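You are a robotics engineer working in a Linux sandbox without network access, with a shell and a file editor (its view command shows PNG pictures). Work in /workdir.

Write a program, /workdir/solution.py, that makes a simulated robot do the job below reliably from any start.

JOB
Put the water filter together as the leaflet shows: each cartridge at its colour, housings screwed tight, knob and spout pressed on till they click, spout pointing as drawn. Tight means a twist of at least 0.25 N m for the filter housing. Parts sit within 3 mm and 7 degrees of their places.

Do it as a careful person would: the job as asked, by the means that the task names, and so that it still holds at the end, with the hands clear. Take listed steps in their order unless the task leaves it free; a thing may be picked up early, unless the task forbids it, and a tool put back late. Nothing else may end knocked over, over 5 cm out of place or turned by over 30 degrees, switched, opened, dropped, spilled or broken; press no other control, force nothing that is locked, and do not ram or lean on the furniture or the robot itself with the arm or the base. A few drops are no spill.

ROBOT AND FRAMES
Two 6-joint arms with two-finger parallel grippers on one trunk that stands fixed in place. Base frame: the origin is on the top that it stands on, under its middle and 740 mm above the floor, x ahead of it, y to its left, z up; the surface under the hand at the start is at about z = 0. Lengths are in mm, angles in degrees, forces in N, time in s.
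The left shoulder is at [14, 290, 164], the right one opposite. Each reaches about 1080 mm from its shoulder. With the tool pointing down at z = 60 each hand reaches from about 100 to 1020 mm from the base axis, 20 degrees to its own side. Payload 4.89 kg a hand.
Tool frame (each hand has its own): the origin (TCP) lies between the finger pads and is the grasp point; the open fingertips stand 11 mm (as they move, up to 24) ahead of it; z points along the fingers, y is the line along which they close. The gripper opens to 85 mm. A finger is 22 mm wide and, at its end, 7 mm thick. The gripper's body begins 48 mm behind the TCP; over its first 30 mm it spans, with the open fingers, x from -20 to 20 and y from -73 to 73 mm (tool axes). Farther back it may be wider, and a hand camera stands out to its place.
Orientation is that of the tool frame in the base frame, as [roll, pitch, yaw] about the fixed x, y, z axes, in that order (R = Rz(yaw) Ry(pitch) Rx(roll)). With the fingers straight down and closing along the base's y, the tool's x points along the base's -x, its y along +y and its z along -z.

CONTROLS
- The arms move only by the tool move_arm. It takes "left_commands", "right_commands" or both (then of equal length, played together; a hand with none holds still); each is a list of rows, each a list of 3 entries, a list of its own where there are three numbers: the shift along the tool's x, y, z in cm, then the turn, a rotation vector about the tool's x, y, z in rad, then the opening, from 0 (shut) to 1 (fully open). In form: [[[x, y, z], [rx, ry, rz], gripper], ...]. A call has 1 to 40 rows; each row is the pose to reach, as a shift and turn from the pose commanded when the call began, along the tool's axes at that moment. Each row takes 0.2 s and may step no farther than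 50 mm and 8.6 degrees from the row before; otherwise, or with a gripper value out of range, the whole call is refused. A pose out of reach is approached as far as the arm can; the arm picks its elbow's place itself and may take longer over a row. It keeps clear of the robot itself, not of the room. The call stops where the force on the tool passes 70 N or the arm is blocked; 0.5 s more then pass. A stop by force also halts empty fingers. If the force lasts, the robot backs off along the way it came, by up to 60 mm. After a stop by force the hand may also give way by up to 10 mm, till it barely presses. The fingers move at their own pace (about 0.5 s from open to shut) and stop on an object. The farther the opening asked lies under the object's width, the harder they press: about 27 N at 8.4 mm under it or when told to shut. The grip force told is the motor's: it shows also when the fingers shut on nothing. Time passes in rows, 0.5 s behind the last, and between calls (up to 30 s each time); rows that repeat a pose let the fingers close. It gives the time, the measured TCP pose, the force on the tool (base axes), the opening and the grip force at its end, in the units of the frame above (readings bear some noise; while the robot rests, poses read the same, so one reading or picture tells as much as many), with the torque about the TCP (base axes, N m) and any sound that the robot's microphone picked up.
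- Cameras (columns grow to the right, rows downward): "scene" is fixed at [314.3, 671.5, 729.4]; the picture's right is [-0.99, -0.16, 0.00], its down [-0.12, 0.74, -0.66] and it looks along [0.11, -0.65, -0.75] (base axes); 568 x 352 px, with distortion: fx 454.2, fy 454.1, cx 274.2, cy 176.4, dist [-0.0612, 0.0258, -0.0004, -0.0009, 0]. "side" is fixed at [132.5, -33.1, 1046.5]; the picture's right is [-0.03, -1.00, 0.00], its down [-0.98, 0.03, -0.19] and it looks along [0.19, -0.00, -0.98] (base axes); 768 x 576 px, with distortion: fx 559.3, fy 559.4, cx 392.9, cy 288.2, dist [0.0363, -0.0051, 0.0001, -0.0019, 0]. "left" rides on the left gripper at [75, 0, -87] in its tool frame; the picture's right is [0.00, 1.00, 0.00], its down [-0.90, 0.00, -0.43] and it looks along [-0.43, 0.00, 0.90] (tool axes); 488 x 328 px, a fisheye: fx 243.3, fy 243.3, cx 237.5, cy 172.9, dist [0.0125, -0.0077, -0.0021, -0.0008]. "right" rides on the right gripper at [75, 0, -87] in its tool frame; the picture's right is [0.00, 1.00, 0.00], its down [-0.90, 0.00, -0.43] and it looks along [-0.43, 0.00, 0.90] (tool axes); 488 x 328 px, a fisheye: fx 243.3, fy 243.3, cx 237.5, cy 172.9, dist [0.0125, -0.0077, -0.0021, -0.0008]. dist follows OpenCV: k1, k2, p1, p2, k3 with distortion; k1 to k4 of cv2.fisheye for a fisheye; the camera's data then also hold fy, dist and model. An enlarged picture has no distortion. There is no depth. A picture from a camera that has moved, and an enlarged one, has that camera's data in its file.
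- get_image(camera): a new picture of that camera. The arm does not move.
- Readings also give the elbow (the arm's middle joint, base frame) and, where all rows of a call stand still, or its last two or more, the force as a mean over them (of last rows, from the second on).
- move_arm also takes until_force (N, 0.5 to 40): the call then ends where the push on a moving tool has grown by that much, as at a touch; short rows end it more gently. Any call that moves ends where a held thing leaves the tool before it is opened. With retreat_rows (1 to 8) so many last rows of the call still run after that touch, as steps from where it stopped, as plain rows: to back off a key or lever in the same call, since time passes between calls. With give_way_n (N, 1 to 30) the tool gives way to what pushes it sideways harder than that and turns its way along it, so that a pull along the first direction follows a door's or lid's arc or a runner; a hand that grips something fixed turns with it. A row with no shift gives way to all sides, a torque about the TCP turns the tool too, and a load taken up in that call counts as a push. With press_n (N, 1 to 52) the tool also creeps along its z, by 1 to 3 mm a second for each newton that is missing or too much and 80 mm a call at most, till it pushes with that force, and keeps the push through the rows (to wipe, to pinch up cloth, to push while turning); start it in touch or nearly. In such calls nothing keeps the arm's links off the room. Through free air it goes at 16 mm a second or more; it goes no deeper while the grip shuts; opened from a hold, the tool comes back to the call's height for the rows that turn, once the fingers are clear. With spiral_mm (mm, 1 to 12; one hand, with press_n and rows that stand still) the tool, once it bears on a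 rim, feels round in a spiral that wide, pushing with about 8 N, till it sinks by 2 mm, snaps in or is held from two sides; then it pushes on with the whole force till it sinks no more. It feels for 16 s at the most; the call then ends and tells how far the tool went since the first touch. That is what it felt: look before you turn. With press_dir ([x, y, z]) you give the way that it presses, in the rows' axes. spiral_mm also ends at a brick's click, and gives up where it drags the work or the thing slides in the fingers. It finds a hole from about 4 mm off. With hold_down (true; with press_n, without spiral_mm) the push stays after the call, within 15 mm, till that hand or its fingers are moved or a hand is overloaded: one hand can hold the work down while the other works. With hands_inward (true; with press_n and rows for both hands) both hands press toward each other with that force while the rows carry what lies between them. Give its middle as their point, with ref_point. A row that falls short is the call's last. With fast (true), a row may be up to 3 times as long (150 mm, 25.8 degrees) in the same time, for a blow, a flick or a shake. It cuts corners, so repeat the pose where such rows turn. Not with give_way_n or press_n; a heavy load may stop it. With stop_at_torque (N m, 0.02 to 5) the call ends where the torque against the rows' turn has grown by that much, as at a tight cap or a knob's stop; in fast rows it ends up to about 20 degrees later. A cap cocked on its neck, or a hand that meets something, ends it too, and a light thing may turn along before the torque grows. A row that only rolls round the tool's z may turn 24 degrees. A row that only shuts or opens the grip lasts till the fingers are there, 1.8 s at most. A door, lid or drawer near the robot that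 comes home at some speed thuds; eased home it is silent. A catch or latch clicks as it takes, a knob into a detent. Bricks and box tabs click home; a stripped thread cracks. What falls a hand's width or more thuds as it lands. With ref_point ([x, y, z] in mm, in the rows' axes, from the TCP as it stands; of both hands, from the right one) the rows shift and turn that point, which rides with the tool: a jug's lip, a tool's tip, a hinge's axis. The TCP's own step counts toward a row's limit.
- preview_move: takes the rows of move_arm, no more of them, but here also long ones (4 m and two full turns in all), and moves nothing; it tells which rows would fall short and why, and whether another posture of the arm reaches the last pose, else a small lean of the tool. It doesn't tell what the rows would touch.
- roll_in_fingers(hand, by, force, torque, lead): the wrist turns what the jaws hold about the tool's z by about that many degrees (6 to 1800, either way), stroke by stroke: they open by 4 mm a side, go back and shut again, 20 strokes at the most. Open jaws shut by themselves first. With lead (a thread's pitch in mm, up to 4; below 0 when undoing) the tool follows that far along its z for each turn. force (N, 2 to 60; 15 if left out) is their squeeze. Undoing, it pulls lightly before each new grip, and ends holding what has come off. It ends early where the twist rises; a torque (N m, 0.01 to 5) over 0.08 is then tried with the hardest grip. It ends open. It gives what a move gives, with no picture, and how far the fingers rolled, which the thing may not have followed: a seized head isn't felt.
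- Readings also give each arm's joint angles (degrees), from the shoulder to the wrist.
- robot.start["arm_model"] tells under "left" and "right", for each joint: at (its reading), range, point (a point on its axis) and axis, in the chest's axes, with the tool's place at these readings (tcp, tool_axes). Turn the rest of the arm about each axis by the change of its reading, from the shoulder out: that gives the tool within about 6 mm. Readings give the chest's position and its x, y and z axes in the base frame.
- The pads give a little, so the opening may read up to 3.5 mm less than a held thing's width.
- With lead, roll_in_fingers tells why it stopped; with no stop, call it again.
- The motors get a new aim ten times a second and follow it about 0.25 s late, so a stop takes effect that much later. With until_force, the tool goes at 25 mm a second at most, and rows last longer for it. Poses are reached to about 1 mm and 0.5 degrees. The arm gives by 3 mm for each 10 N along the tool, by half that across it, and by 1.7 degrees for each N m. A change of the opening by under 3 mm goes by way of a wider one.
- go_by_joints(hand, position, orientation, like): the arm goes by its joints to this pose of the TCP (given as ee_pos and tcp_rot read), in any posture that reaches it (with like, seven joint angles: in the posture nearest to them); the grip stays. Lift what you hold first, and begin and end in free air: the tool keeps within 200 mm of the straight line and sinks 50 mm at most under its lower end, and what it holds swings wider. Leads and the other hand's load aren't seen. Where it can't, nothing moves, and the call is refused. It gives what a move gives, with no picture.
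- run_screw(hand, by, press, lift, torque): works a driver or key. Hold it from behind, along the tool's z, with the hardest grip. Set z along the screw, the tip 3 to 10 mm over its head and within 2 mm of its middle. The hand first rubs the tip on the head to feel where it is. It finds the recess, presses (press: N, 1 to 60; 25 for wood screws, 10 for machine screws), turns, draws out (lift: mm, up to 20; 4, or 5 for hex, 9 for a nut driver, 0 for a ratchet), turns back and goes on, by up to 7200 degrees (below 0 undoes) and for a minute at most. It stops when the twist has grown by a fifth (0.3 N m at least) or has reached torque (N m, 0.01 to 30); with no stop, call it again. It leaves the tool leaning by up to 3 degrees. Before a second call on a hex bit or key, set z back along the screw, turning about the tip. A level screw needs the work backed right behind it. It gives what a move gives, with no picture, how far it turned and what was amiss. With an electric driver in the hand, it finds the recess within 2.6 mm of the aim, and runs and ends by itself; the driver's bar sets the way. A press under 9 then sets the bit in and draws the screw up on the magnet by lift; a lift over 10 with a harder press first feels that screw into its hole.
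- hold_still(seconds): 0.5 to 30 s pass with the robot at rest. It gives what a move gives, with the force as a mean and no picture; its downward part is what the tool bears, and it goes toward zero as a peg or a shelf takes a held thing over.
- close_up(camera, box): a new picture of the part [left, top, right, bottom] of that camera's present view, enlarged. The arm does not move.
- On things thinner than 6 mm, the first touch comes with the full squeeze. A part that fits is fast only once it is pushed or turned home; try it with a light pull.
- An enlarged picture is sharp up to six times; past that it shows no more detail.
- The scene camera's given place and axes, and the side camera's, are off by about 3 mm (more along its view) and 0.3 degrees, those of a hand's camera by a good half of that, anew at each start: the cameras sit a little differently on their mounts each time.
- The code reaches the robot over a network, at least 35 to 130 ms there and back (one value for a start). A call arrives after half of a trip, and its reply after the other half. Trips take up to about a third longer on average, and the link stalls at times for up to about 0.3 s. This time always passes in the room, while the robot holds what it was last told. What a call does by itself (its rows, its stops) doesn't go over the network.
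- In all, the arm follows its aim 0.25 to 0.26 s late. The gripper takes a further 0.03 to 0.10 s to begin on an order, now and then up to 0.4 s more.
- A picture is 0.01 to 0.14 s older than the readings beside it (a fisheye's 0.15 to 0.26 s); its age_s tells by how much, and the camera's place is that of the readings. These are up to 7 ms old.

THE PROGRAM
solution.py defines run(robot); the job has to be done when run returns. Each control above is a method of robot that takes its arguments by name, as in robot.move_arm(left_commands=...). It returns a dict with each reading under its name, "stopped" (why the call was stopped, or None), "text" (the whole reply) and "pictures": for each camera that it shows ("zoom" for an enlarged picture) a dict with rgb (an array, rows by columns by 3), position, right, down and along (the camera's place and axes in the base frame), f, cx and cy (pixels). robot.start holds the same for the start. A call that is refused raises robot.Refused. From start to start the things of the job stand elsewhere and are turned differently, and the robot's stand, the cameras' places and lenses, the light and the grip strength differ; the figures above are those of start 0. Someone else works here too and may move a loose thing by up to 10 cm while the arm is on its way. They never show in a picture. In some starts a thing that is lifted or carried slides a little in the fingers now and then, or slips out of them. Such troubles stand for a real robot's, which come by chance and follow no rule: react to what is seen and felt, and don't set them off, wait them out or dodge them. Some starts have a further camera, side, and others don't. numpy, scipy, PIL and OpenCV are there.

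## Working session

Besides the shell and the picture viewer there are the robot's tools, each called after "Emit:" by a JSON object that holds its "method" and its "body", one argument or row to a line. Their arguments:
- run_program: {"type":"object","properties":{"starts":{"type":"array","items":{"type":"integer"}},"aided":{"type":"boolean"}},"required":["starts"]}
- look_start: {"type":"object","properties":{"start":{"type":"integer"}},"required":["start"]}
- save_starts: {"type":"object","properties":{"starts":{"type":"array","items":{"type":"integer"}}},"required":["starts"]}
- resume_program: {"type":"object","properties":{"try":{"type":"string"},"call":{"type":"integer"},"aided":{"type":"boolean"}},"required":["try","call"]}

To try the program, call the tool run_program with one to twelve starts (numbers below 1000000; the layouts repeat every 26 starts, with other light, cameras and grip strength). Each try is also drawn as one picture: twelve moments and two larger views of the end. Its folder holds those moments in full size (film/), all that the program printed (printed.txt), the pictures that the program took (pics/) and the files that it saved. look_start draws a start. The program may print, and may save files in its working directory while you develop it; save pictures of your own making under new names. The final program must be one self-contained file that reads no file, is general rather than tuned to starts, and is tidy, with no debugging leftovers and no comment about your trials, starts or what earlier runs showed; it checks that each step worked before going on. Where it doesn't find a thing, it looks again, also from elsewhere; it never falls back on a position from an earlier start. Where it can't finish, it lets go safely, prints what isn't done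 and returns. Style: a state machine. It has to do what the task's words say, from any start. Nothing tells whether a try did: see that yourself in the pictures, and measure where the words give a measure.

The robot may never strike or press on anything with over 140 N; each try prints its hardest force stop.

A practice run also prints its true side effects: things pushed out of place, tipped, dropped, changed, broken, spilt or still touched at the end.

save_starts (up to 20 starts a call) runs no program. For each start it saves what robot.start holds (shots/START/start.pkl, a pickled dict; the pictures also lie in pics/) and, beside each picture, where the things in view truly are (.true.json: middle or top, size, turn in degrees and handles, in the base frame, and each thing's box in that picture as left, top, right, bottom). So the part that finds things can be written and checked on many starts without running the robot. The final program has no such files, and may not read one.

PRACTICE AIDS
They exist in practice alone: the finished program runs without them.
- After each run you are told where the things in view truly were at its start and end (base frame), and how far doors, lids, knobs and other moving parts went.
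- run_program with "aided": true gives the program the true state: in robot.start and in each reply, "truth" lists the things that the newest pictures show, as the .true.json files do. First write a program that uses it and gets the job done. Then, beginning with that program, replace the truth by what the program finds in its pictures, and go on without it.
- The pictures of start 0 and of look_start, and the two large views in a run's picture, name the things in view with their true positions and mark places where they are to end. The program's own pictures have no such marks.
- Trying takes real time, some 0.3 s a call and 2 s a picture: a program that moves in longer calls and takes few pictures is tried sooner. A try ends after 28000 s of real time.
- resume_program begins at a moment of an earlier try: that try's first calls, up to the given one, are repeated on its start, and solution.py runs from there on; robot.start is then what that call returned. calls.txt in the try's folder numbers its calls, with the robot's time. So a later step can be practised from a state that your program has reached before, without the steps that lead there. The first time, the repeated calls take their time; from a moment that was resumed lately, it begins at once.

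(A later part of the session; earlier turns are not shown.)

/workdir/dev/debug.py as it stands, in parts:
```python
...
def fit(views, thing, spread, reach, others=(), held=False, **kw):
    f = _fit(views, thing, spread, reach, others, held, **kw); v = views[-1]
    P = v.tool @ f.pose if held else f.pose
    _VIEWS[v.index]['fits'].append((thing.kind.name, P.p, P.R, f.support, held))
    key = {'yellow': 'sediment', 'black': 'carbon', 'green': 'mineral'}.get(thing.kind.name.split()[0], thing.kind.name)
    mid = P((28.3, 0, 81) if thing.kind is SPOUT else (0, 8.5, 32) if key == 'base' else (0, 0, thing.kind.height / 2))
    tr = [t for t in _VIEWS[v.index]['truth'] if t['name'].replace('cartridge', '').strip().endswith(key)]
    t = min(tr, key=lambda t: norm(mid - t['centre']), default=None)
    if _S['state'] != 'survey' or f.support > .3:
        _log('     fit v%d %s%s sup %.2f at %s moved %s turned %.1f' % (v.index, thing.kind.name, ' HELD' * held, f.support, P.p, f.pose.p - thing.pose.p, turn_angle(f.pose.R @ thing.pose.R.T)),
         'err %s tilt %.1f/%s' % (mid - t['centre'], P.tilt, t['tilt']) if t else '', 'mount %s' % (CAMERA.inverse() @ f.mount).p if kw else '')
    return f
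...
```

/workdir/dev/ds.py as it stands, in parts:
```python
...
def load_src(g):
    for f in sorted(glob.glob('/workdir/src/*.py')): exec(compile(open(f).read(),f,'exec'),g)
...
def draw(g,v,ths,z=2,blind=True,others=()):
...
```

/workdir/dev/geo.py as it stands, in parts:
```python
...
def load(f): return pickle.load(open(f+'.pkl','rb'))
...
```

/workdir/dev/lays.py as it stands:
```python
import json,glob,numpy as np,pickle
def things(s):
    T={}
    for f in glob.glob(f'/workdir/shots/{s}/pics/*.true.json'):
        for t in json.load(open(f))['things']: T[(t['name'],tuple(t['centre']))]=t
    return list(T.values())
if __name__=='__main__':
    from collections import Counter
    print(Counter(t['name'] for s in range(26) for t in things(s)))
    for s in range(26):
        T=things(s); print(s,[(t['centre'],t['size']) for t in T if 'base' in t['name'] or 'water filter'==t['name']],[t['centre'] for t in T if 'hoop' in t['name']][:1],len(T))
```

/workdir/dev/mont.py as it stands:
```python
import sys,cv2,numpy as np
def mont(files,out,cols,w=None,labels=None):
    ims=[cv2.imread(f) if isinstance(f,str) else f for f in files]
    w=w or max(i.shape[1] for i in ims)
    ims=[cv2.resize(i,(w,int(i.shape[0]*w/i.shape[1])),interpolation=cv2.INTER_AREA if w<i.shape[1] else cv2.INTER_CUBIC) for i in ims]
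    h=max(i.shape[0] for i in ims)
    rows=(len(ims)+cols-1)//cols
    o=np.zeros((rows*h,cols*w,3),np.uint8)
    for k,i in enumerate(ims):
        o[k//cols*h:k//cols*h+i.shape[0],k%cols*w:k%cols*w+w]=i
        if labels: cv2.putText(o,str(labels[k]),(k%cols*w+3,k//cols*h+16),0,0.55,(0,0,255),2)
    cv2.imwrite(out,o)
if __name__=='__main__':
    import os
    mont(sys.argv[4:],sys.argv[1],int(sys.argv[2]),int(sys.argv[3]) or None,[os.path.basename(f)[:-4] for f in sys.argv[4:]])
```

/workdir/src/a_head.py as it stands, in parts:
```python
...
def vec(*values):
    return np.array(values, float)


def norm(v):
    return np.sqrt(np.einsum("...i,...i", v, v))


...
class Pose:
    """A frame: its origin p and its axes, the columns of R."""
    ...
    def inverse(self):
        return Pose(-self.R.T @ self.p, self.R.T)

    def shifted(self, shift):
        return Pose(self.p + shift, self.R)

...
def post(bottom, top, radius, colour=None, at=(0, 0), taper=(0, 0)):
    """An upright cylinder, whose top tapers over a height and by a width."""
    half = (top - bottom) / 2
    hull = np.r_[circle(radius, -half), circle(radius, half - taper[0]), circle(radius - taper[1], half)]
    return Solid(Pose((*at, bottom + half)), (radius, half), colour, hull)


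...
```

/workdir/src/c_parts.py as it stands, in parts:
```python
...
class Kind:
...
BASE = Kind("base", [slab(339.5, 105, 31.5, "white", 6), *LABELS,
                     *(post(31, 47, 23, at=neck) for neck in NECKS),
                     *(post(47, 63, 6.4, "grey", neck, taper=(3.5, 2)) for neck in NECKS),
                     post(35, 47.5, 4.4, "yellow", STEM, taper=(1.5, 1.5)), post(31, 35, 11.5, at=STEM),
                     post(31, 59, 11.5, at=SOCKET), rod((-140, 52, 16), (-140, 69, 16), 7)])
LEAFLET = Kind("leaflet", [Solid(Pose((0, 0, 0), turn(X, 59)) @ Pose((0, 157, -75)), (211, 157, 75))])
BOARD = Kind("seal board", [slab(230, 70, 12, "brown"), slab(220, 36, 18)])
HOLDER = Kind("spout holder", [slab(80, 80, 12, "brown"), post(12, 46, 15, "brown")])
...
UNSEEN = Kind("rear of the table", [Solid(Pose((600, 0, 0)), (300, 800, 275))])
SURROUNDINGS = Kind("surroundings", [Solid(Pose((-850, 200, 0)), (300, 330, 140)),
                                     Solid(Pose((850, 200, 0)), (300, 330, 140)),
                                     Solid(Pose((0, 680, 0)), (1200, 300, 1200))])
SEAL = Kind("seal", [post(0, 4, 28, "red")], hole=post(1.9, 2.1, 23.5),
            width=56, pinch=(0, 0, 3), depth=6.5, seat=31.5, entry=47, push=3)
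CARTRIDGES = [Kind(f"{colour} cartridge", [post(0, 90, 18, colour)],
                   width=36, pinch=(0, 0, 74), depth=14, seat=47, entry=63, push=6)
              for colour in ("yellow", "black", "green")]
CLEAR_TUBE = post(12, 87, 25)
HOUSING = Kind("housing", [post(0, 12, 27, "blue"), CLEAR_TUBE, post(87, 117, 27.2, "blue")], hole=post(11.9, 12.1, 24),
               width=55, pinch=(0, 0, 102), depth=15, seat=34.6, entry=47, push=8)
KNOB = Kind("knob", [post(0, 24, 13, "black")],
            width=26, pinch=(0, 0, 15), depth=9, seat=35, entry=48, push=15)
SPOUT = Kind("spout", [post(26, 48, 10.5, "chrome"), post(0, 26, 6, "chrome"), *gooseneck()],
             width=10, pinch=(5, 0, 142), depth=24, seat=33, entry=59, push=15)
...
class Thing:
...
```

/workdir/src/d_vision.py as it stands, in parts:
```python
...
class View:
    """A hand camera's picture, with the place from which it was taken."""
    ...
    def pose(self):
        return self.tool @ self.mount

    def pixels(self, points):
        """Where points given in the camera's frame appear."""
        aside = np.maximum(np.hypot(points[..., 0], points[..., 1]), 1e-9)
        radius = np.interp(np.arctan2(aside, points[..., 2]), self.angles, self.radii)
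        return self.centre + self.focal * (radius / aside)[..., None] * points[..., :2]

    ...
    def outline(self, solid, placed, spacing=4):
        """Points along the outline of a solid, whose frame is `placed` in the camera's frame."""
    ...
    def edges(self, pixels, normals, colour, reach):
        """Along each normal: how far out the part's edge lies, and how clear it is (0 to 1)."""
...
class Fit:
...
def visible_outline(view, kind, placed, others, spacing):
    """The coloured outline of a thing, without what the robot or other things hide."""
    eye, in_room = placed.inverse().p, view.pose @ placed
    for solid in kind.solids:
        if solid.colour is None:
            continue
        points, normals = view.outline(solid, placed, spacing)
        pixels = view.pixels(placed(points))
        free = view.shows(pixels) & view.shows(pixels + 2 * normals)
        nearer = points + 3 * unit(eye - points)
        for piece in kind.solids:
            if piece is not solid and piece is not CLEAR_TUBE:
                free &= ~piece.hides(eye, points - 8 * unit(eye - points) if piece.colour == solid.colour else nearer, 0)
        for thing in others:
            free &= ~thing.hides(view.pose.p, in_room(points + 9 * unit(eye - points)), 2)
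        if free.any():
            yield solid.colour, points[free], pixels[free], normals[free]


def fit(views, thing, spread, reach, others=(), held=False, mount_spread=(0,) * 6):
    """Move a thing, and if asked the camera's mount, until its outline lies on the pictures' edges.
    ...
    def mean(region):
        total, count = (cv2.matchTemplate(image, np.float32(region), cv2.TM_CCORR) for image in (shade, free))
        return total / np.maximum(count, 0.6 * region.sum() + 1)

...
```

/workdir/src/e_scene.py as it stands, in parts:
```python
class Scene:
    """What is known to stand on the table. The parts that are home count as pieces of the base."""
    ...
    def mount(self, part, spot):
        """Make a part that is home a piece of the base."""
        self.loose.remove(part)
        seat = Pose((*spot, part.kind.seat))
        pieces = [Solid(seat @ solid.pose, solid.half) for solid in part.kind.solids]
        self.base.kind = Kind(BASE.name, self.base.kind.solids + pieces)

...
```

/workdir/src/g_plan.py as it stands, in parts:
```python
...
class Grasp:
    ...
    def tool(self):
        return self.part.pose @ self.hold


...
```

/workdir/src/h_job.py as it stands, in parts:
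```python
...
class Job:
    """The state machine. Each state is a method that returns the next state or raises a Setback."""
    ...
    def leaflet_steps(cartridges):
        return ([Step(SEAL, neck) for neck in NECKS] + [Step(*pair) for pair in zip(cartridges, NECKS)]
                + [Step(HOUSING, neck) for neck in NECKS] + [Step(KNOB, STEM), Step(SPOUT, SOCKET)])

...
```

```bash
cd /workdir && awk '/^CHOOSE \[6/{f=1} f' runs/014_start2/log.txt | head -42 | cut -c1-210; echo ....; awk '/^CARRY \[6/{f=1} f' runs/014_start3/log.txt | head -30 | cut -c1-210
```

```text
CHOOSE [6 housing sb0] t=269 real=317 #198
   #200 l8  [252.5, -105.0, 164.8] [179.9, 0.1, -179.9] F [0.1, 0.8, 0.7] Mz 0.0 gap 73.3 
     grasp left slant 0 cost 21 [ 249.3 -110.1  107. ]
AIM [6 housing sb0] t=274 real=321 #200
   #201 look 35
     fit v35 housing sup 0.37 at [ 248.4 -111.     0. ] moved [-0.9 -0.9  0. ] turned 0.0 err [ 1.4  0.  -0.5] tilt 0.0/0 
GRASP [6 housing sb0] t=274 real=322 #201
   #202 l1  [247.5, -112.3, 155.9] [179.9, 0.1, 179.6] F [-0.6, 0.3, -0.1] Mz 0.01 gap 73.3 
   #203 l10 {'until_force': 4} [247.0, -114.1, 111.7] [-179.8, -0.1, 179.9] F [-0.1, 0.5, -0.8] Mz 0.0 gap 73.3 
   #204 l1  [248.4, -110.8, 106.0] [-179.8, -0.1, -179.6] F [-0.1, 0.5, -0.7] Mz 0.02 gap 73.3 
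   #205 l1  [247.8, -110.8, 107.0] [179.7, 0.1, 179.9] F [0.2, 0.5, 0.3] Mz -0.03 gap 73.3 
   #206 l1  [248.2, -111.1, 107.1] [-179.8, -0.1, 179.9] F [0.3, 0.1, 0.3] Mz -0.04 gap 73.3 
   #207 l1  [248.1, -111.0, 107.5] [-179.9, -0.1, 179.9] F [-0.4, -0.1, -0.1] Mz 0.05 gap 53.8 
   #208 l4  [247.9, -112.0, 155.4] [180.0, -0.1, 179.9] F [-0.3, -0.1, -1.3] Mz -0.01 gap 53.8 
CARRY [6 housing sb0] t=283 real=329 #208
   #210 l15  [401.3, 250.4, 258.9] [-179.9, 0.0, -179.6] F [0.0, -0.2, -0.7] Mz 0.03 gap 53.8 
ALIGN [6 housing sb0] t=287 real=333 #210
   #211 look 36
     fit v36 housing HELD sup 0.29 at [401.3 249.9 145. ] moved [ 0.3 -0.2  6.2] turned 1.7 err [ 3.   0.1 -6.6] tilt 1.7/0 
     fit v36 base sup 0.90 at [404.2 128.3   0. ] moved [ 0.2 -0.1  0. ] turned 0.1 err [ 1.7 -0.6  0. ] tilt 0.0/0 
   #212 l1  [400.7, 248.0, 266.9] [-179.7, 1.6, -179.6] F [0.3, 0.6, -0.3] Mz -0.02 gap 53.8 
   #213 look 37
     fit v37 housing HELD sup 0.26 at [403.8 247.2 152.8] moved [-0.  -0.2  0.4] turned 0.2 err [ 3.2 -0.3 -6.7] tilt 0.6/2 
     fit v37 base sup 0.89 at [403.9 128.7   0. ] moved [-0.3  0.4  0. ] turned 0.1 err [ 1.4 -0.2  0. ] tilt 0.0/0 
INSERT [6 housing sb0] t=288 real=337 #213
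   #214 l1  [399.0, 248.9, 261.3] [179.8, 1.8, -179.7] F [-0.4, -0.2, 0.3] Mz 0.02 gap 53.8 
   #215 l19 {'until_force': 3} [399.2, 248.1, 171.0] [179.8, 1.7, -179.7] F [-0.1, -0.2, -1.0] Mz 0.05 gap 53.8 
   #216 l1  [398.9, 249.2, 169.4] [179.9, 1.8, -179.6] F [0.4, -0.6, -1.5] Mz -0.01 gap 53.8 
   #217 l1  [398.8, 248.9, 168.3] [180.0, 2.0, -179.6] F [0.1, 0.2, -0.5] Mz -0.01 gap 53.8 
   #218 l1  [398.4, 247.9, 169.5] [180.0, 2.2, -179.6] F [-0.2, -0.3, -1.1] Mz -0.02 gap 53.8 
   #219 l1  [398.5, 247.9, 169.1] [-179.7, 1.5, -179.6] F [0.0, -0.5, -0.2] Mz 0.01 gap 53.8 
   #220 l13 {'until_force': 3} [400.3, 249.7, 151.6] [179.8, 1.5, -179.6] F [6.2, -1.8, -1.0] Mz 0.02 gap 53.8 stopped in row 11 (left hand): touch
RELEASE [6 housing sb0] t=299 real=350 #220
   #221 l1  [400.5, 249.7, 151.6] [179.8, 1.4, -179.6] F [4.4, -2.6, -2.8] Mz 0.01 gap 53.8 
   #222 l1  [401.3, 249.8, 151.6] [179.8, 1.4, -179.7] F [0.5, -2.5, 0.3] Mz -0.01 gap 53.8 
   #223 l1  [401.3, 249.8, 151.6] [179.8, 1.5, -179.7] F [3.2, -2.8, -2.8] Mz 0.01 gap 53.8 
   #224 l1  [401.3, 249.8, 151.5] [179.8, 1.5, -179.7] F [1.1, -1.3, 0.3] Mz -0.01 gap 53.8 
   #225 l1  [401.1, 249.6, 150.5] [179.8, 1.4, -179.7] F [-0.1, 0.0, 1.1] Mz -0.02 gap 73.3 
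   #226 l5  [400.7, 248.5, 210.9] [179.8, 1.7, -179.7] F [-0.1, 0.6, -0.1] Mz -0.03 gap 73.3 
CHECK [6 housing sb0] t=305 real=358 #226
   #227 look 38
     fit v38 base sup 0.86 at [403.5 129.2   0. ] moved [-0.5  0.5  0. ] turned 0.2 err [ 2.  -0.7  0. ] tilt 0.0/0 
....
CARRY [6 housing sb0] t=244 real=270 #186
   #188 r18  [355.7, 199.9, 257.6] [180.0, -0.1, 180.0] F [0.0, -0.2, -1.1] Mz 0.01 gap 54.1 
ALIGN [6 housing sb0] t=249 real=275 #188
   #189 look 32
     fit v32 housing HELD sup 0.16 at [349.8 199.9 149.6] moved [ 5.6 -0.1  0.8] turned 2.5 err [-1.6  1.1 21.1] tilt 2.5/1 
     fit v32 base sup 0.89 at [356.1  79.9   0. ] moved [0.2 0.5 0. ] turned 0.1 err [ 1.6 -0.1  0. ] tilt 0.0/0 
INSERT [6 housing sb0] t=249 real=276 #189
   #190 r1  [356.9, 199.9, 253.0] [180.0, -0.1, 180.0] F [-0.2, 0.1, -1.0] Mz -0.04 gap 54.1 
   #191 r18 {'until_force': 3} [356.4, 199.8, 172.5] [180.0, -0.2, 180.0] F [-2.0, 1.0, -2.4] Mz 0.0 gap 54.1 stopped in row 18 (right hand): touch
!!! insert Setback the housing does not pass over the cartridge
RECOVER [6 housing sb1] t=254 real=281 #191
   #192 r5  [356.6, 199.5, 234.6] [-179.8, -0.1, -180.0] F [0.3, -1.0, -1.2] Mz -0.01 gap 54.1 
CARRY [6 housing sb1] t=256 real=284 #192
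   #194 r3  [357.2, 200.3, 259.7] [-179.8, -0.1, -180.0] F [-0.5, -0.4, -0.2] Mz 0.04 gap 54.1 
ALIGN [6 housing sb1] t=257 real=286 #194
   #195 look 33
     fit v33 housing HELD sup 0.17 at [351.7 199.7 151.9] moved [5.6 0.  1. ] turned 2.5 err [-1.8 -0.1 20.4] tilt 2.5/0 
     fit v33 base sup 0.91 at [356.   79.7   0. ] moved [-0.1 -0.2  0. ] turned 0.1 err [ 1.5 -0.3  0. ] tilt 0.0/0 
INSERT [6 housing sb1] t=257 real=287 #195
   #196 r1  [355.9, 200.4, 252.8] [179.6, -0.1, 180.0] F [0.4, 0.9, -1.5] Mz 0.0 gap 54.1 
   #197 r1  [357.1, 199.2, 253.7] [-179.7, -0.1, -180.0] F [-0.1, 0.4, -0.4] Mz 0.02 gap 54.1 
   #198 r19 {'until_force': 3} [356.4, 200.2, 172.7] [-179.9, -0.1, -180.0] F [-1.0, 0.8, 1.0] Mz 0.0 gap 54.1 stopped in row 19 (right hand): touch
!!! insert Setback the housing does not pass over the cartridge
RECOVER [6 housing sb2] t=263 real=293 #198
   #199 r5  [356.0, 199.1, 232.4] [-180.0, 0.1, 180.0] F [0.9, 0.9, -1.3] Mz -0.02 gap 54.1 
CARRY [6 housing sb2] t=265 real=295 #199
   #201 r3  [357.2, 200.4, 260.2] [-180.0, 0.1, 180.0] F [-0.6, -0.1, -1.1] Mz 0.0 gap 54.1 
ALIGN [6 housing sb2] t=266 real=296 #201
   #202 look 34
     fit v34 housing HELD sup 0.16 at [351.4 200.4 152.5] moved [5.6 0.3 1.1] turned 2.5 err [-2.2 -0.6 20.9] tilt 2.4/0 
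```

```bash
cd /workdir && cat > dev/vw.py <<'E'
from ds import *
load_src(globals()); G=globals()
KINDS={k.name:k for k in [BASE,LEAFLET,BOARD,HOLDER,SEAL,*CARTRIDGES,HOUSING,KNOB,SPOUT,SURROUNDINGS,UNSEEN]}
_c={}
def views(run):
    if run not in _c: _c[run]=pickle.load(open(glob.glob(f'/workdir/runs/{run}*/views.pkl' if '_' not in run else f'/workdir/runs/{run}/views.pkl')[0],'rb'))
    return _c[run]
def th(t): return Thing(KINDS[t[0]],Pose(t[1],t[2]))
def getview(e):
    v=View.__new__(View); v.__dict__.update({k:Pose(*x) if k in('tool','mount') else x for k,x in e['view'].items()})
    v.rgb=e['rgb'].astype(np.float32); v.light=np.log(cv2.GaussianBlur(v.rgb,(0,0),0.6)+4); v.shades={}
    return v
def scene(e):
    S=Scene()
    for t in map(th,e['things']):
        if t.kind.width: S.loose.append(t)
        else: setattr(S,{BASE:'base',LEAFLET:'leaflet',BOARD:'board',HOLDER:'holder'}.get(t.kind,'bounds'),t)
    for st in Job.leaflet_steps(CARTRIDGES)[:e['done']]:
        p=Thing(st.kind,Pose()); S.loose.append(p); S.mount(p,st.spot)
    return S
if __name__=='__main__':
    ims=[];lab=[]
    for a in sys.argv[3:]:
        run,i=a.split(':'); e=views(run)[int(i)]; v=getview(e); best={}
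        for f in e['fits']:
            if f[3]>=best.get(f[0],(0,0,0,-1))[3]: best[f[0]]=f
        ims.append(draw(G,v,[th(f) for f in best.values()] if not i.startswith('+') else [])); lab.append(f"{a} {e['state']}")
    mont(ims,'/tmp/m.png',int(sys.argv[1]),int(sys.argv[2]),lab)
E
awk '/^CHOOSE \[6/{f=1} f' runs/014_start3/log.txt | head -16 | cut -c1-210; grep -c . runs/014_start1/log.txt; grep -n -B12 -A3 '!!! aim' runs/014_start1/log.txt | cut -c1-200; python3 dev/vw.py 2 900 014_start2:35 014_start2:36 014_start2:38 014_start3:32
```

```text
CHOOSE [6 housing sb0] t=225 real=253 #173
   #175 l15  [112.0, 178.8, 622.6] [-180.0, 0.0, 135.1] F [0.9, -0.6, -0.2] Mz 0.04 gap 54.2 
   #177 r14  [269.0, -304.3, 166.1] [179.9, -0.1, 179.9] F [-0.4, 0.9, -0.1] Mz 0.0 gap 73.1 
     grasp right slant 0 cost 21 [ 270.4 -303.3  107. ]
AIM [6 housing sb0] t=234 real=260 #177
   #178 look 31
     fit v31 housing sup 0.37 at [ 271.6 -305.1    0. ] moved [ 1.2 -1.8  0. ] turned 0.0 err [ 0.6 -0.1 -0.5] tilt 0.0/0 
GRASP [6 housing sb0] t=234 real=262 #178
   #179 r1  [271.6, -305.3, 155.6] [-180.0, -0.2, -180.0] F [1.2, 0.2, 0.1] Mz 0.03 gap 73.1 
   #180 r10 {'until_force': 4} [272.4, -304.2, 109.5] [-180.0, -0.1, -180.0] F [0.6, -0.7, 0.2] Mz 0.01 gap 73.1 
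   #181 r1  [271.4, -304.8, 106.3] [-179.7, 0.2, 180.0] F [0.6, -1.4, -0.2] Mz 0.0 gap 73.1 
   #182 r1  [271.8, -304.6, 107.4] [179.6, 0.3, -180.0] F [-0.2, 0.1, 1.0] Mz -0.03 gap 73.1 
   #183 r1  [271.9, -304.6, 107.3] [180.0, -0.1, 180.0] F [-0.1, 0.7, -0.3] Mz -0.01 gap 73.1 
   #184 r1  [271.9, -306.3, 107.3] [180.0, -0.1, 180.0] F [0.0, 0.1, -0.5] Mz 0.01 gap 73.1 
   #185 r1  [271.9, -306.1, 106.6] [180.0, -0.1, 180.0] F [-0.5, -0.4, -1.6] Mz -0.01 gap 54.1 
   #186 r4  [271.0, -306.0, 155.9] [180.0, -0.1, 180.0] F [0.4, -0.7, -1.2] Mz 0.01 gap 54.1 
2164
329-     fit v37 green cartridge sup 0.95 at [405.2 -19.4  44.1] moved [ 0.7  0.5 -2.9] turned 0.1 err [ 0.2  0.6 -2.9] tilt 0.1/0 
330-     fit v37 green cartridge sup 0.95 at [405.1 -19.5  44.8] moved [ 0.5  0.4 -7.2] turned 0.3 err [-0.1  0.6 -2.2] tilt 0.3/0 
331-     fit v37 green cartridge sup 0.39 at [403.6 -19.4  52.4] moved [-1.   0.5 -4.6] turned 1.2 err [-0.5  0.5  5.4] tilt 1.2/0 
332-     fit v37 green cartridge sup 0.30 at [403.1 -19.4  56.9] moved [-1.5  0.5 -5.1] turned 1.4 err [-0.8  0.6  9.9] tilt 1.4/0 
333-CHOOSE [5 green cartridge sb0] t=271 real=311 #195
334-CHOOSE [6 housing sb0] t=271 real=311 #195
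335-   #197 l16  [113.7, 180.4, 622.0] [180.0, -0.1, 134.8] F [1.0, -0.5, -0.2] Mz -0.05 gap 54.4 
336-   #199 r13  [200.4, -220.5, 168.2] [180.0, -0.2, 179.9] F [0.2, 0.7, -0.2] Mz -0.04 gap 73.0 
337-     grasp right slant 0 cost 20 [ 199.2 -222.2  107. ]
338-AIM [6 housing sb0] t=280 real=318 #199
339-   #200 look 38
340-     fit v38 housing sup 0.24 at [ 199.8 -221.2    0. ] moved [0.6 1.  0. ] turned 0.0 err [-4.2 -2.2 -0.5] tilt 0.0/0 
341:!!! aim Setback the housing is not where it was seen
342-RECOVER [6 housing sb1] t=280 real=319 #200
343-   #201 r5  [198.8, -222.0, 225.7] [180.0, -0.1, 179.9] F [-0.2, 0.2, -0.2] Mz -0.01 gap 73.0 
344-SURVEY [6 housing sb1] t=282 real=320 #201
```

View /tmp/m.png

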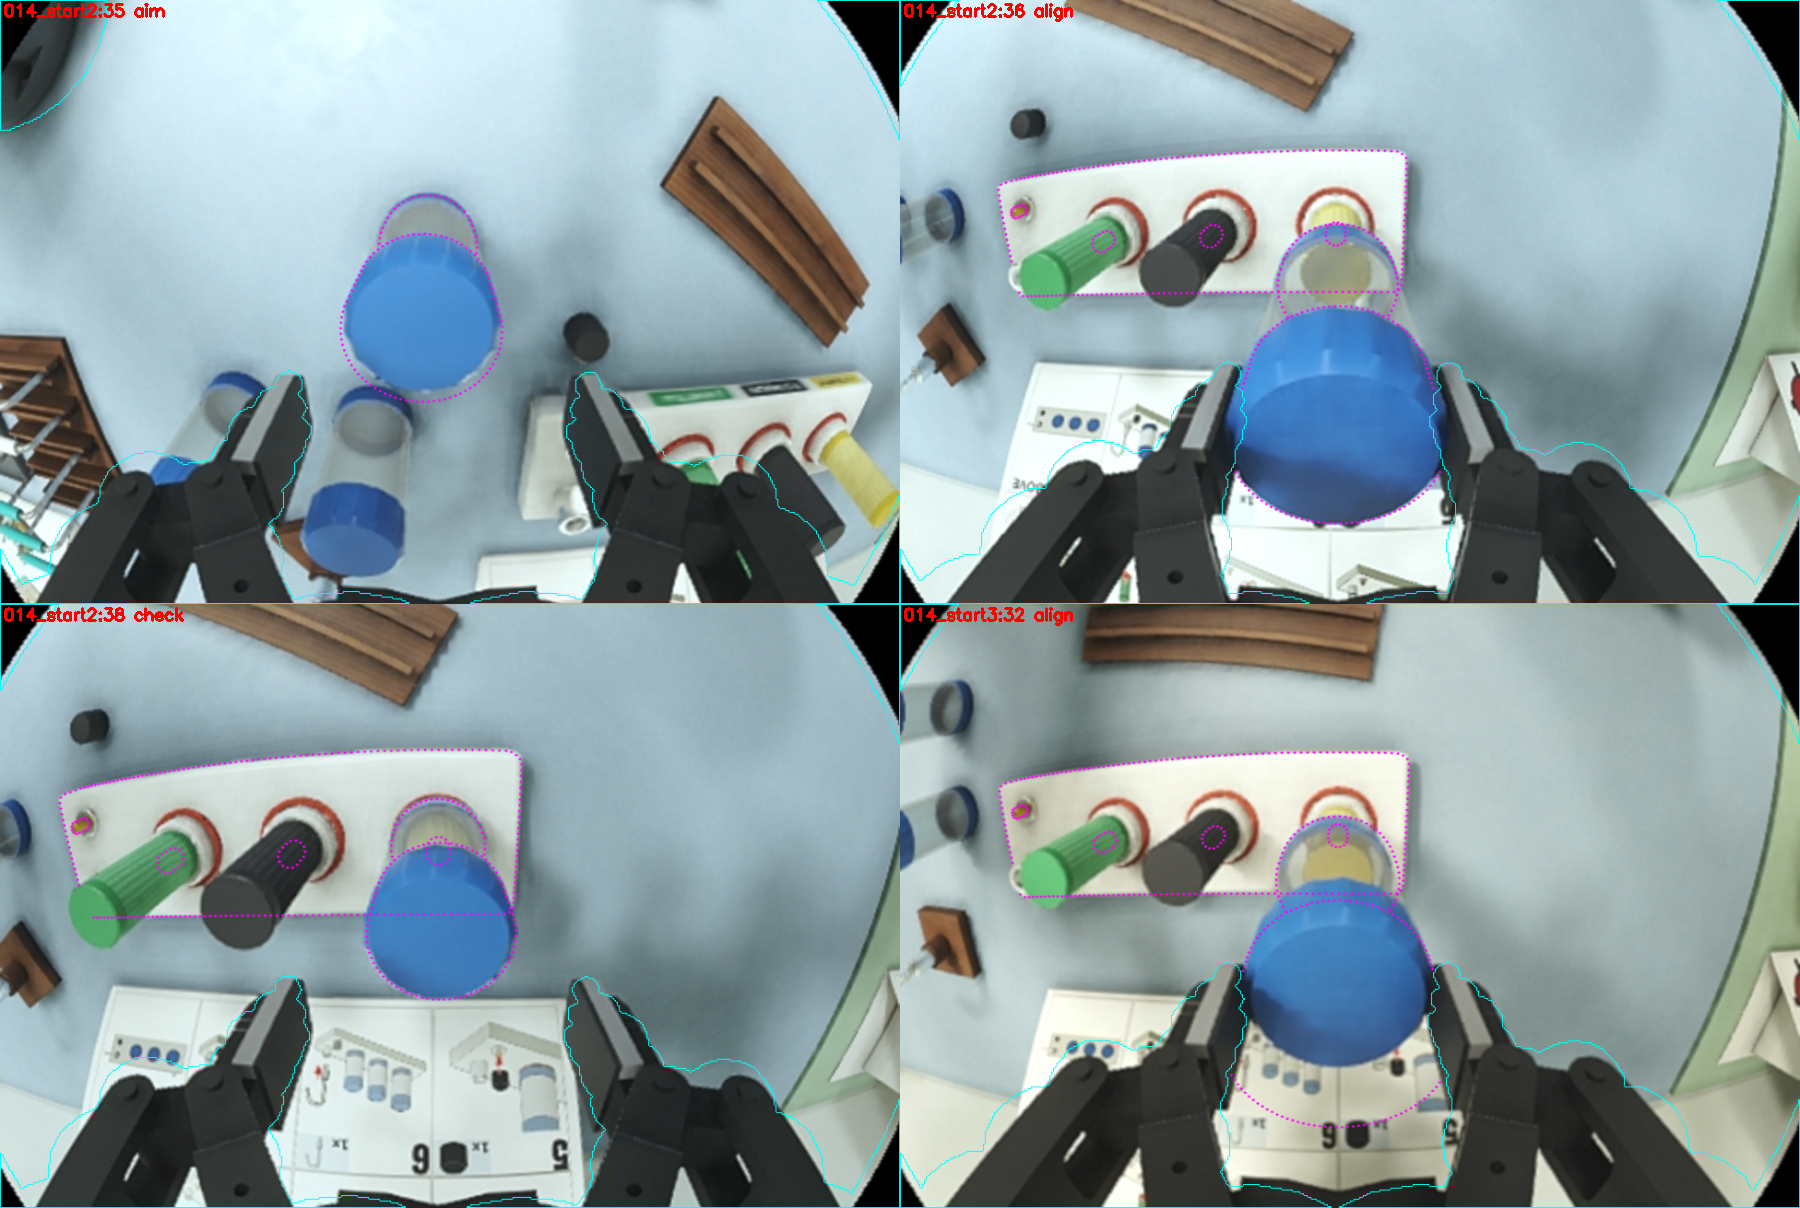

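```bash
cd /workdir && ls runs/004_start0/*.png runs/005_start0/*.png runs/007_start0/*.png | tr '\n' ' '; cat > dev/t1.py <<'E'
from vw import *
ims=[]
for run,i,box in (('014_start2',35,(170,90,290,210)),('014_start2',35,(140,195,260,315)),('014_start2',36,(165,115,315,295)),('014_start1',38,(170,90,290,210))):
    im=views(run)[i]['rgb'][box[1]:box[3],box[0]:box[2],::-1].copy(); ims.append(im)
mont(ims,'/tmp/m.png',4,450)
E
python3 dev/t1.py
```

```text
runs/004_start0/film.png runs/004_start0/obl_end.png runs/004_start0/obl_hous.png runs/004_start0/obl_n3.png runs/004_start0/obl_spout.png runs/004_start0/obl_spout_low.png runs/004_start0/top_end.png runs/004_start0/top_hous.png runs/004_start0/top_knob.png runs/004_start0/top_n1.png runs/004_start0/top_n2.png runs/004_start0/top_n3.png runs/004_start0/top_seal.png runs/004_start0/top_spout.png runs/005_start0/back.png runs/005_start0/back2.png runs/005_start0/film.png runs/005_start0/side.png runs/007_start0/film.png runs/007_start0/h_held.png runs/007_start0/h_over.png runs/007_start0/h_pre.png 
```

```bash
cd /workdir && cp /tmp/m.png /tmp/m1.png && python3 dev/mont.py /tmp/m2.png 2 600 runs/004_start0/obl_hous.png runs/004_start0/top_hous.png && python3 -c "
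import cv2,numpy as np
a=cv2.imread('/tmp/m1.png')[:560];b=cv2.imread('/tmp/m2.png'); b=cv2.copyMakeBorder(b,0,0,0,600,0); cv2.imwrite('/tmp/m.png',np.vstack([a,b]))"
```

```text
(no output)
```

View /tmp/m.png

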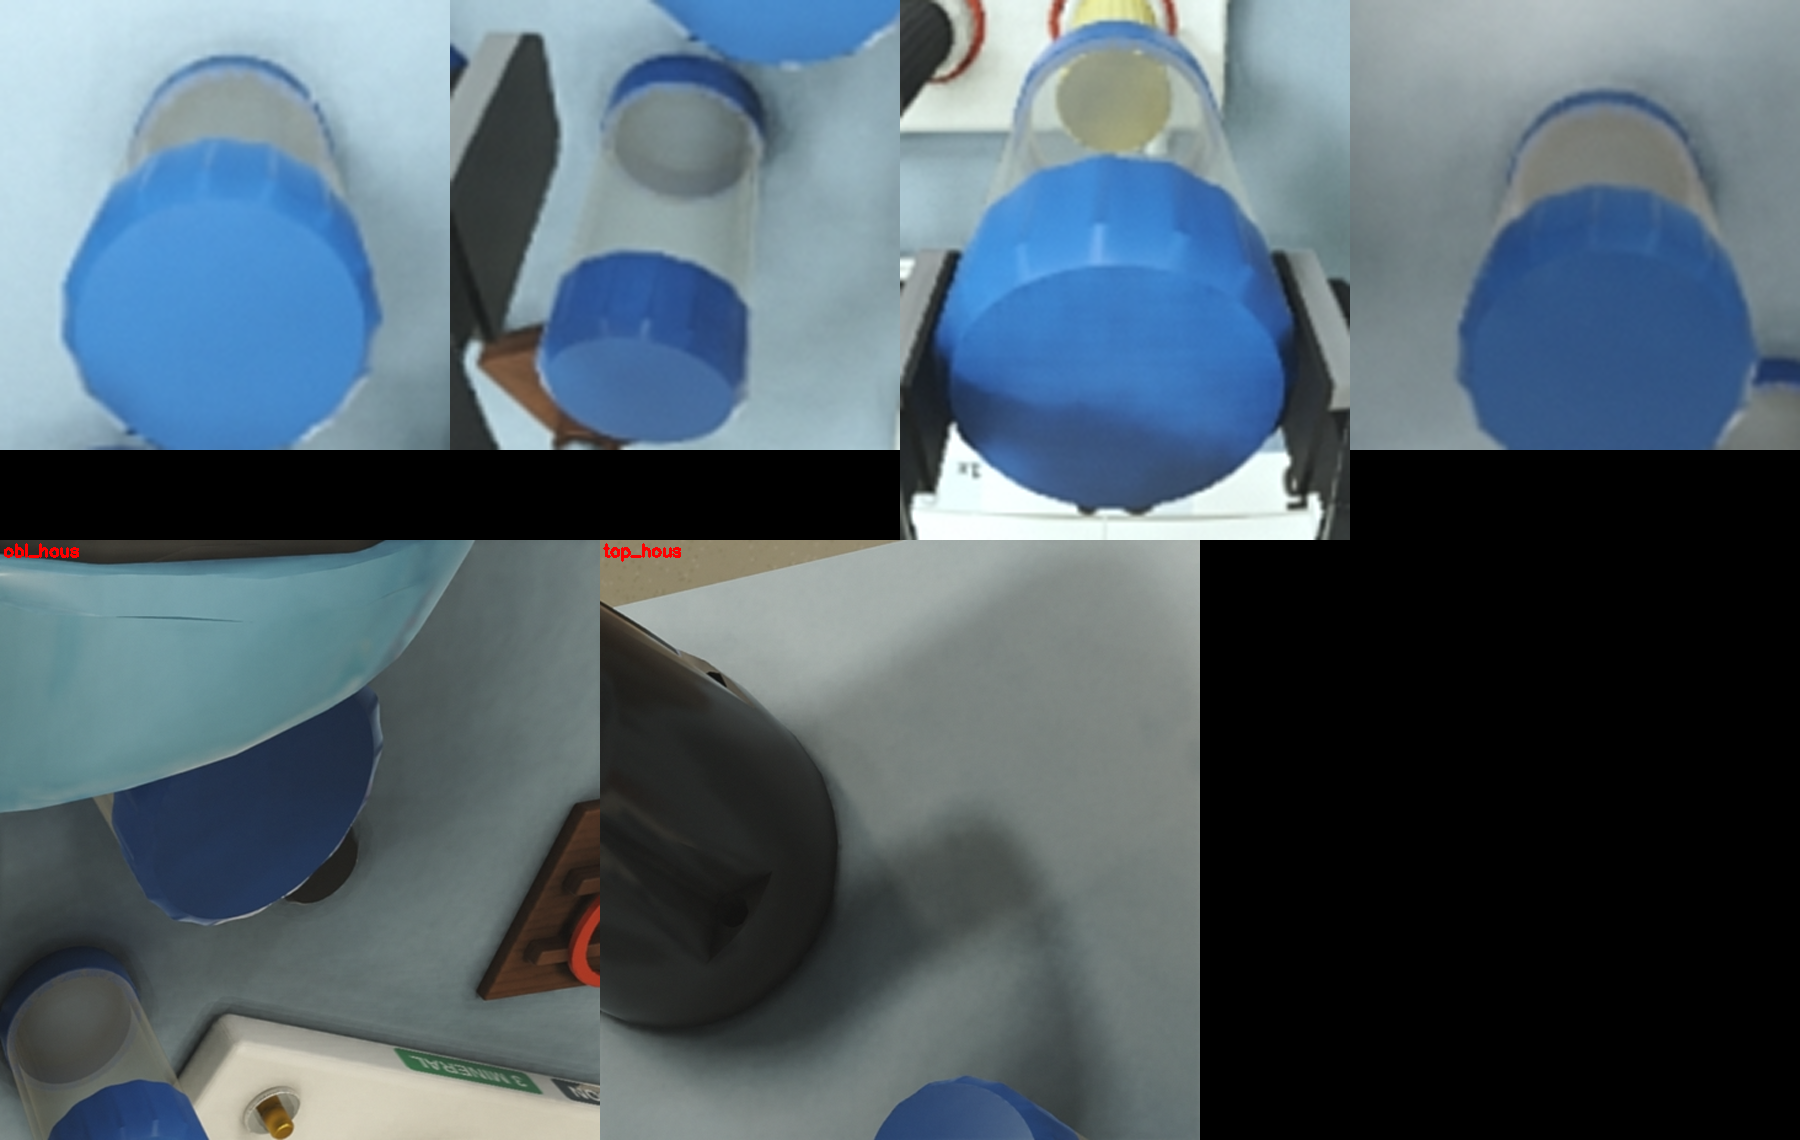

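```bash
cd /workdir && python3 - <<'E'
p='src/d_vision.py'
s=open(p).read()
s=s.replace("if piece is not solid and piece is not CLEAR_TUBE:","if piece is not solid:")
open(p,'w').write(s)
p='src/c_parts.py'
s=open(p).read()
s=s.replace("CLEAR_TUBE = post(12, 87, 25)\n","").replace("CLEAR_TUBE","post(12, 87, 25)")
open(p,'w').write(s)
E
cat > dev/shape.py <<'E'
from vw import *
from scipy.optimize import least_squares
def mk(name,p):
    if name=='housing': return Kind('h',[post(0,12,p[0],'blue'),post(12,87,25),post(p[1],117,p[2],'blue',taper=(p[3],p[4]))])
    if name=='seal': return Kind('s',[post(p[0],p[1],p[2],'red',taper=(p[3],p[3]))])
    if name=='knob': return Kind('k',[post(0,24,p[0],'black',taper=(p[1],p[2]))])
    return Kind('c',[post(p[3],90,p[0],{'sediment':'yellow','carbon':'black','mineral':'green'}[name],taper=(p[1],p[2]))])
P0=dict(housing=[27,87,27,5,3],seal=[0,4,28,.5],knob=[13,1.5,1.5],sediment=[18,1,1,0],carbon=[18,1,1,0],mineral=[18,1,1,0])
for name in sys.argv[2:]:
    obs=[]
    for run in sys.argv[1].split(','):
        seen=set()
        for e in views(run):
            if e['state'] not in('aim','check') or (e['state'],e['done']) in seen: continue
            seen.add((e['state'],e['done'])); v=getview(e)
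            for t in e['truth']:
                if name in t['name'] and 'board' not in t['name'] and t['tilt']<1 and norm(np.array(t['centre'])-v.tool.p)<(150 if name!='knob' else 330):
                    H=dict(housing=117,seal=4,knob=24).get(name,90); z=t['centre'][2]-H/2
                    z=min([0,18,31.3,47,44.6,34.6],key=lambda a:abs(a-z))
                    if name=='seal' and e['done']>2: continue
                    S=scene(e); c=vec(*t['centre'][:2],z)
                    if any(norm(S.base.pose((*st.spot,0))[:2]-c[:2])<10 and st.kind.name.split()[-1] in t['name'] for st in Job.leaflet_steps(CARTRIDGES)[:e['done']]): continue
                    obs.append([v,Pose(c),[x for x in S.things if norm(x.pose.p[:2]-c[:2])>15 or x is S.base]])
    p=np.array(P0[name],float)
    for it in range(3):
        K=mk(name,p); sup=[]
        for o in obs: f=fit([o[0]],Thing(K,o[1]),(1,1,0,0,0,0),3,o[2]); o[1]=f.pose; sup.append(f.support)
        def marks(K,o):
            v=o[0]; return [(px,n,*v.edges(px,n,c,3)) for c,_,px,n in visible_outline(v,K,v.pose.inverse()@o[1],o[2],3)]
        M=[]
        for o in obs:
            m=marks(K,o)
            M.append((np.concatenate([px+d[:,None]*n for px,n,d,c in m]),np.concatenate([c for px,n,d,c in m])) if m else None)
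        def res(x):
            K=mk(name,x[:len(p)]); out=[]
            for i,(o,m) in enumerate(zip(obs,M)):
                if m is None: continue
                P=o[1].shifted(np.r_[x[len(p)+2*i:len(p)+2*i+2],0]); v=o[0]; pl=v.pose.inverse()@P
                O=[v.outline(so,pl,1) for so in K.solids if so.colour]; px=np.concatenate([v.pixels(pl(a)) for a,_ in O]); n=np.concatenate([b for _,b in O])
                j=norm(m[0][:,None]-px[None]).argmin(1); out.append(((m[0]-px[j])*n[j]).sum(1)*m[1])
            return np.r_[np.concatenate(out),(x[:len(p)]-P0[name])*.3,x[len(p):]*.5]
        r=least_squares(res,np.r_[p,np.zeros(2*len(obs))],loss='soft_l1',f_scale=.5,diff_step=None,x_scale=1,max_nfev=5,jac=lambda x:np.stack([(res(x+.15*e)-res(x))/.15 for e in np.eye(len(x))],1)); p=r.x[:len(p)]
    print(name,len(obs),p,'rms',np.sqrt(np.mean(r.fun**2)).round(2),np.array(sup),flush=True)
E
export OMP_NUM_THREADS=1 OPENBLAS_NUM_THREADS=1; R=014_start1,014_start2,014_start3; python3 dev/shape.py $R housing knob seal & python3 dev/shape.py $R sediment carbon mineral; wait
```

```text
sediment 7 [17.53  0.66  1.   -1.11] rms 0.41 [0.95 0.79 0.92 0.95 0.95 0.92 0.93]
housing 5 [28.34 88.52 27.33  8.77  4.88] rms 0.47 [0.68 0.64 0.72 0.62 0.64]
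carbon 7 [17.46  0.59  1.   -0.17] rms 0.24 [0.64 0.73 0.95 0.73 0.94 0.71 0.92]
mineral 9 [17.58  0.74  0.84 -0.65] rms 0.39 [0.82 0.8  0.91 0.95 0.92 0.95 0.95 0.95 0.95]
knob 23 [12.65  4.8   2.66] rms 0.31 [0.   0.   0.   0.24 0.   0.   0.   0.9  0.67 0.36 0.64 0.65 0.52 0.53 0.6  0.56 0.57 0.   0.   0.   0.18 0.   0.  ]
seal 24 [ 0.65  4.83 27.73  2.11] rms 0.37 [0.97 0.97 0.94 0.97 0.97 0.94 0.97 0.94 0.97 0.97 0.93 0.97 0.97 0.94 0.97 0.94 0.97 0.97 0.94 0.93 0.65 0.94 0.87 0.94]
```

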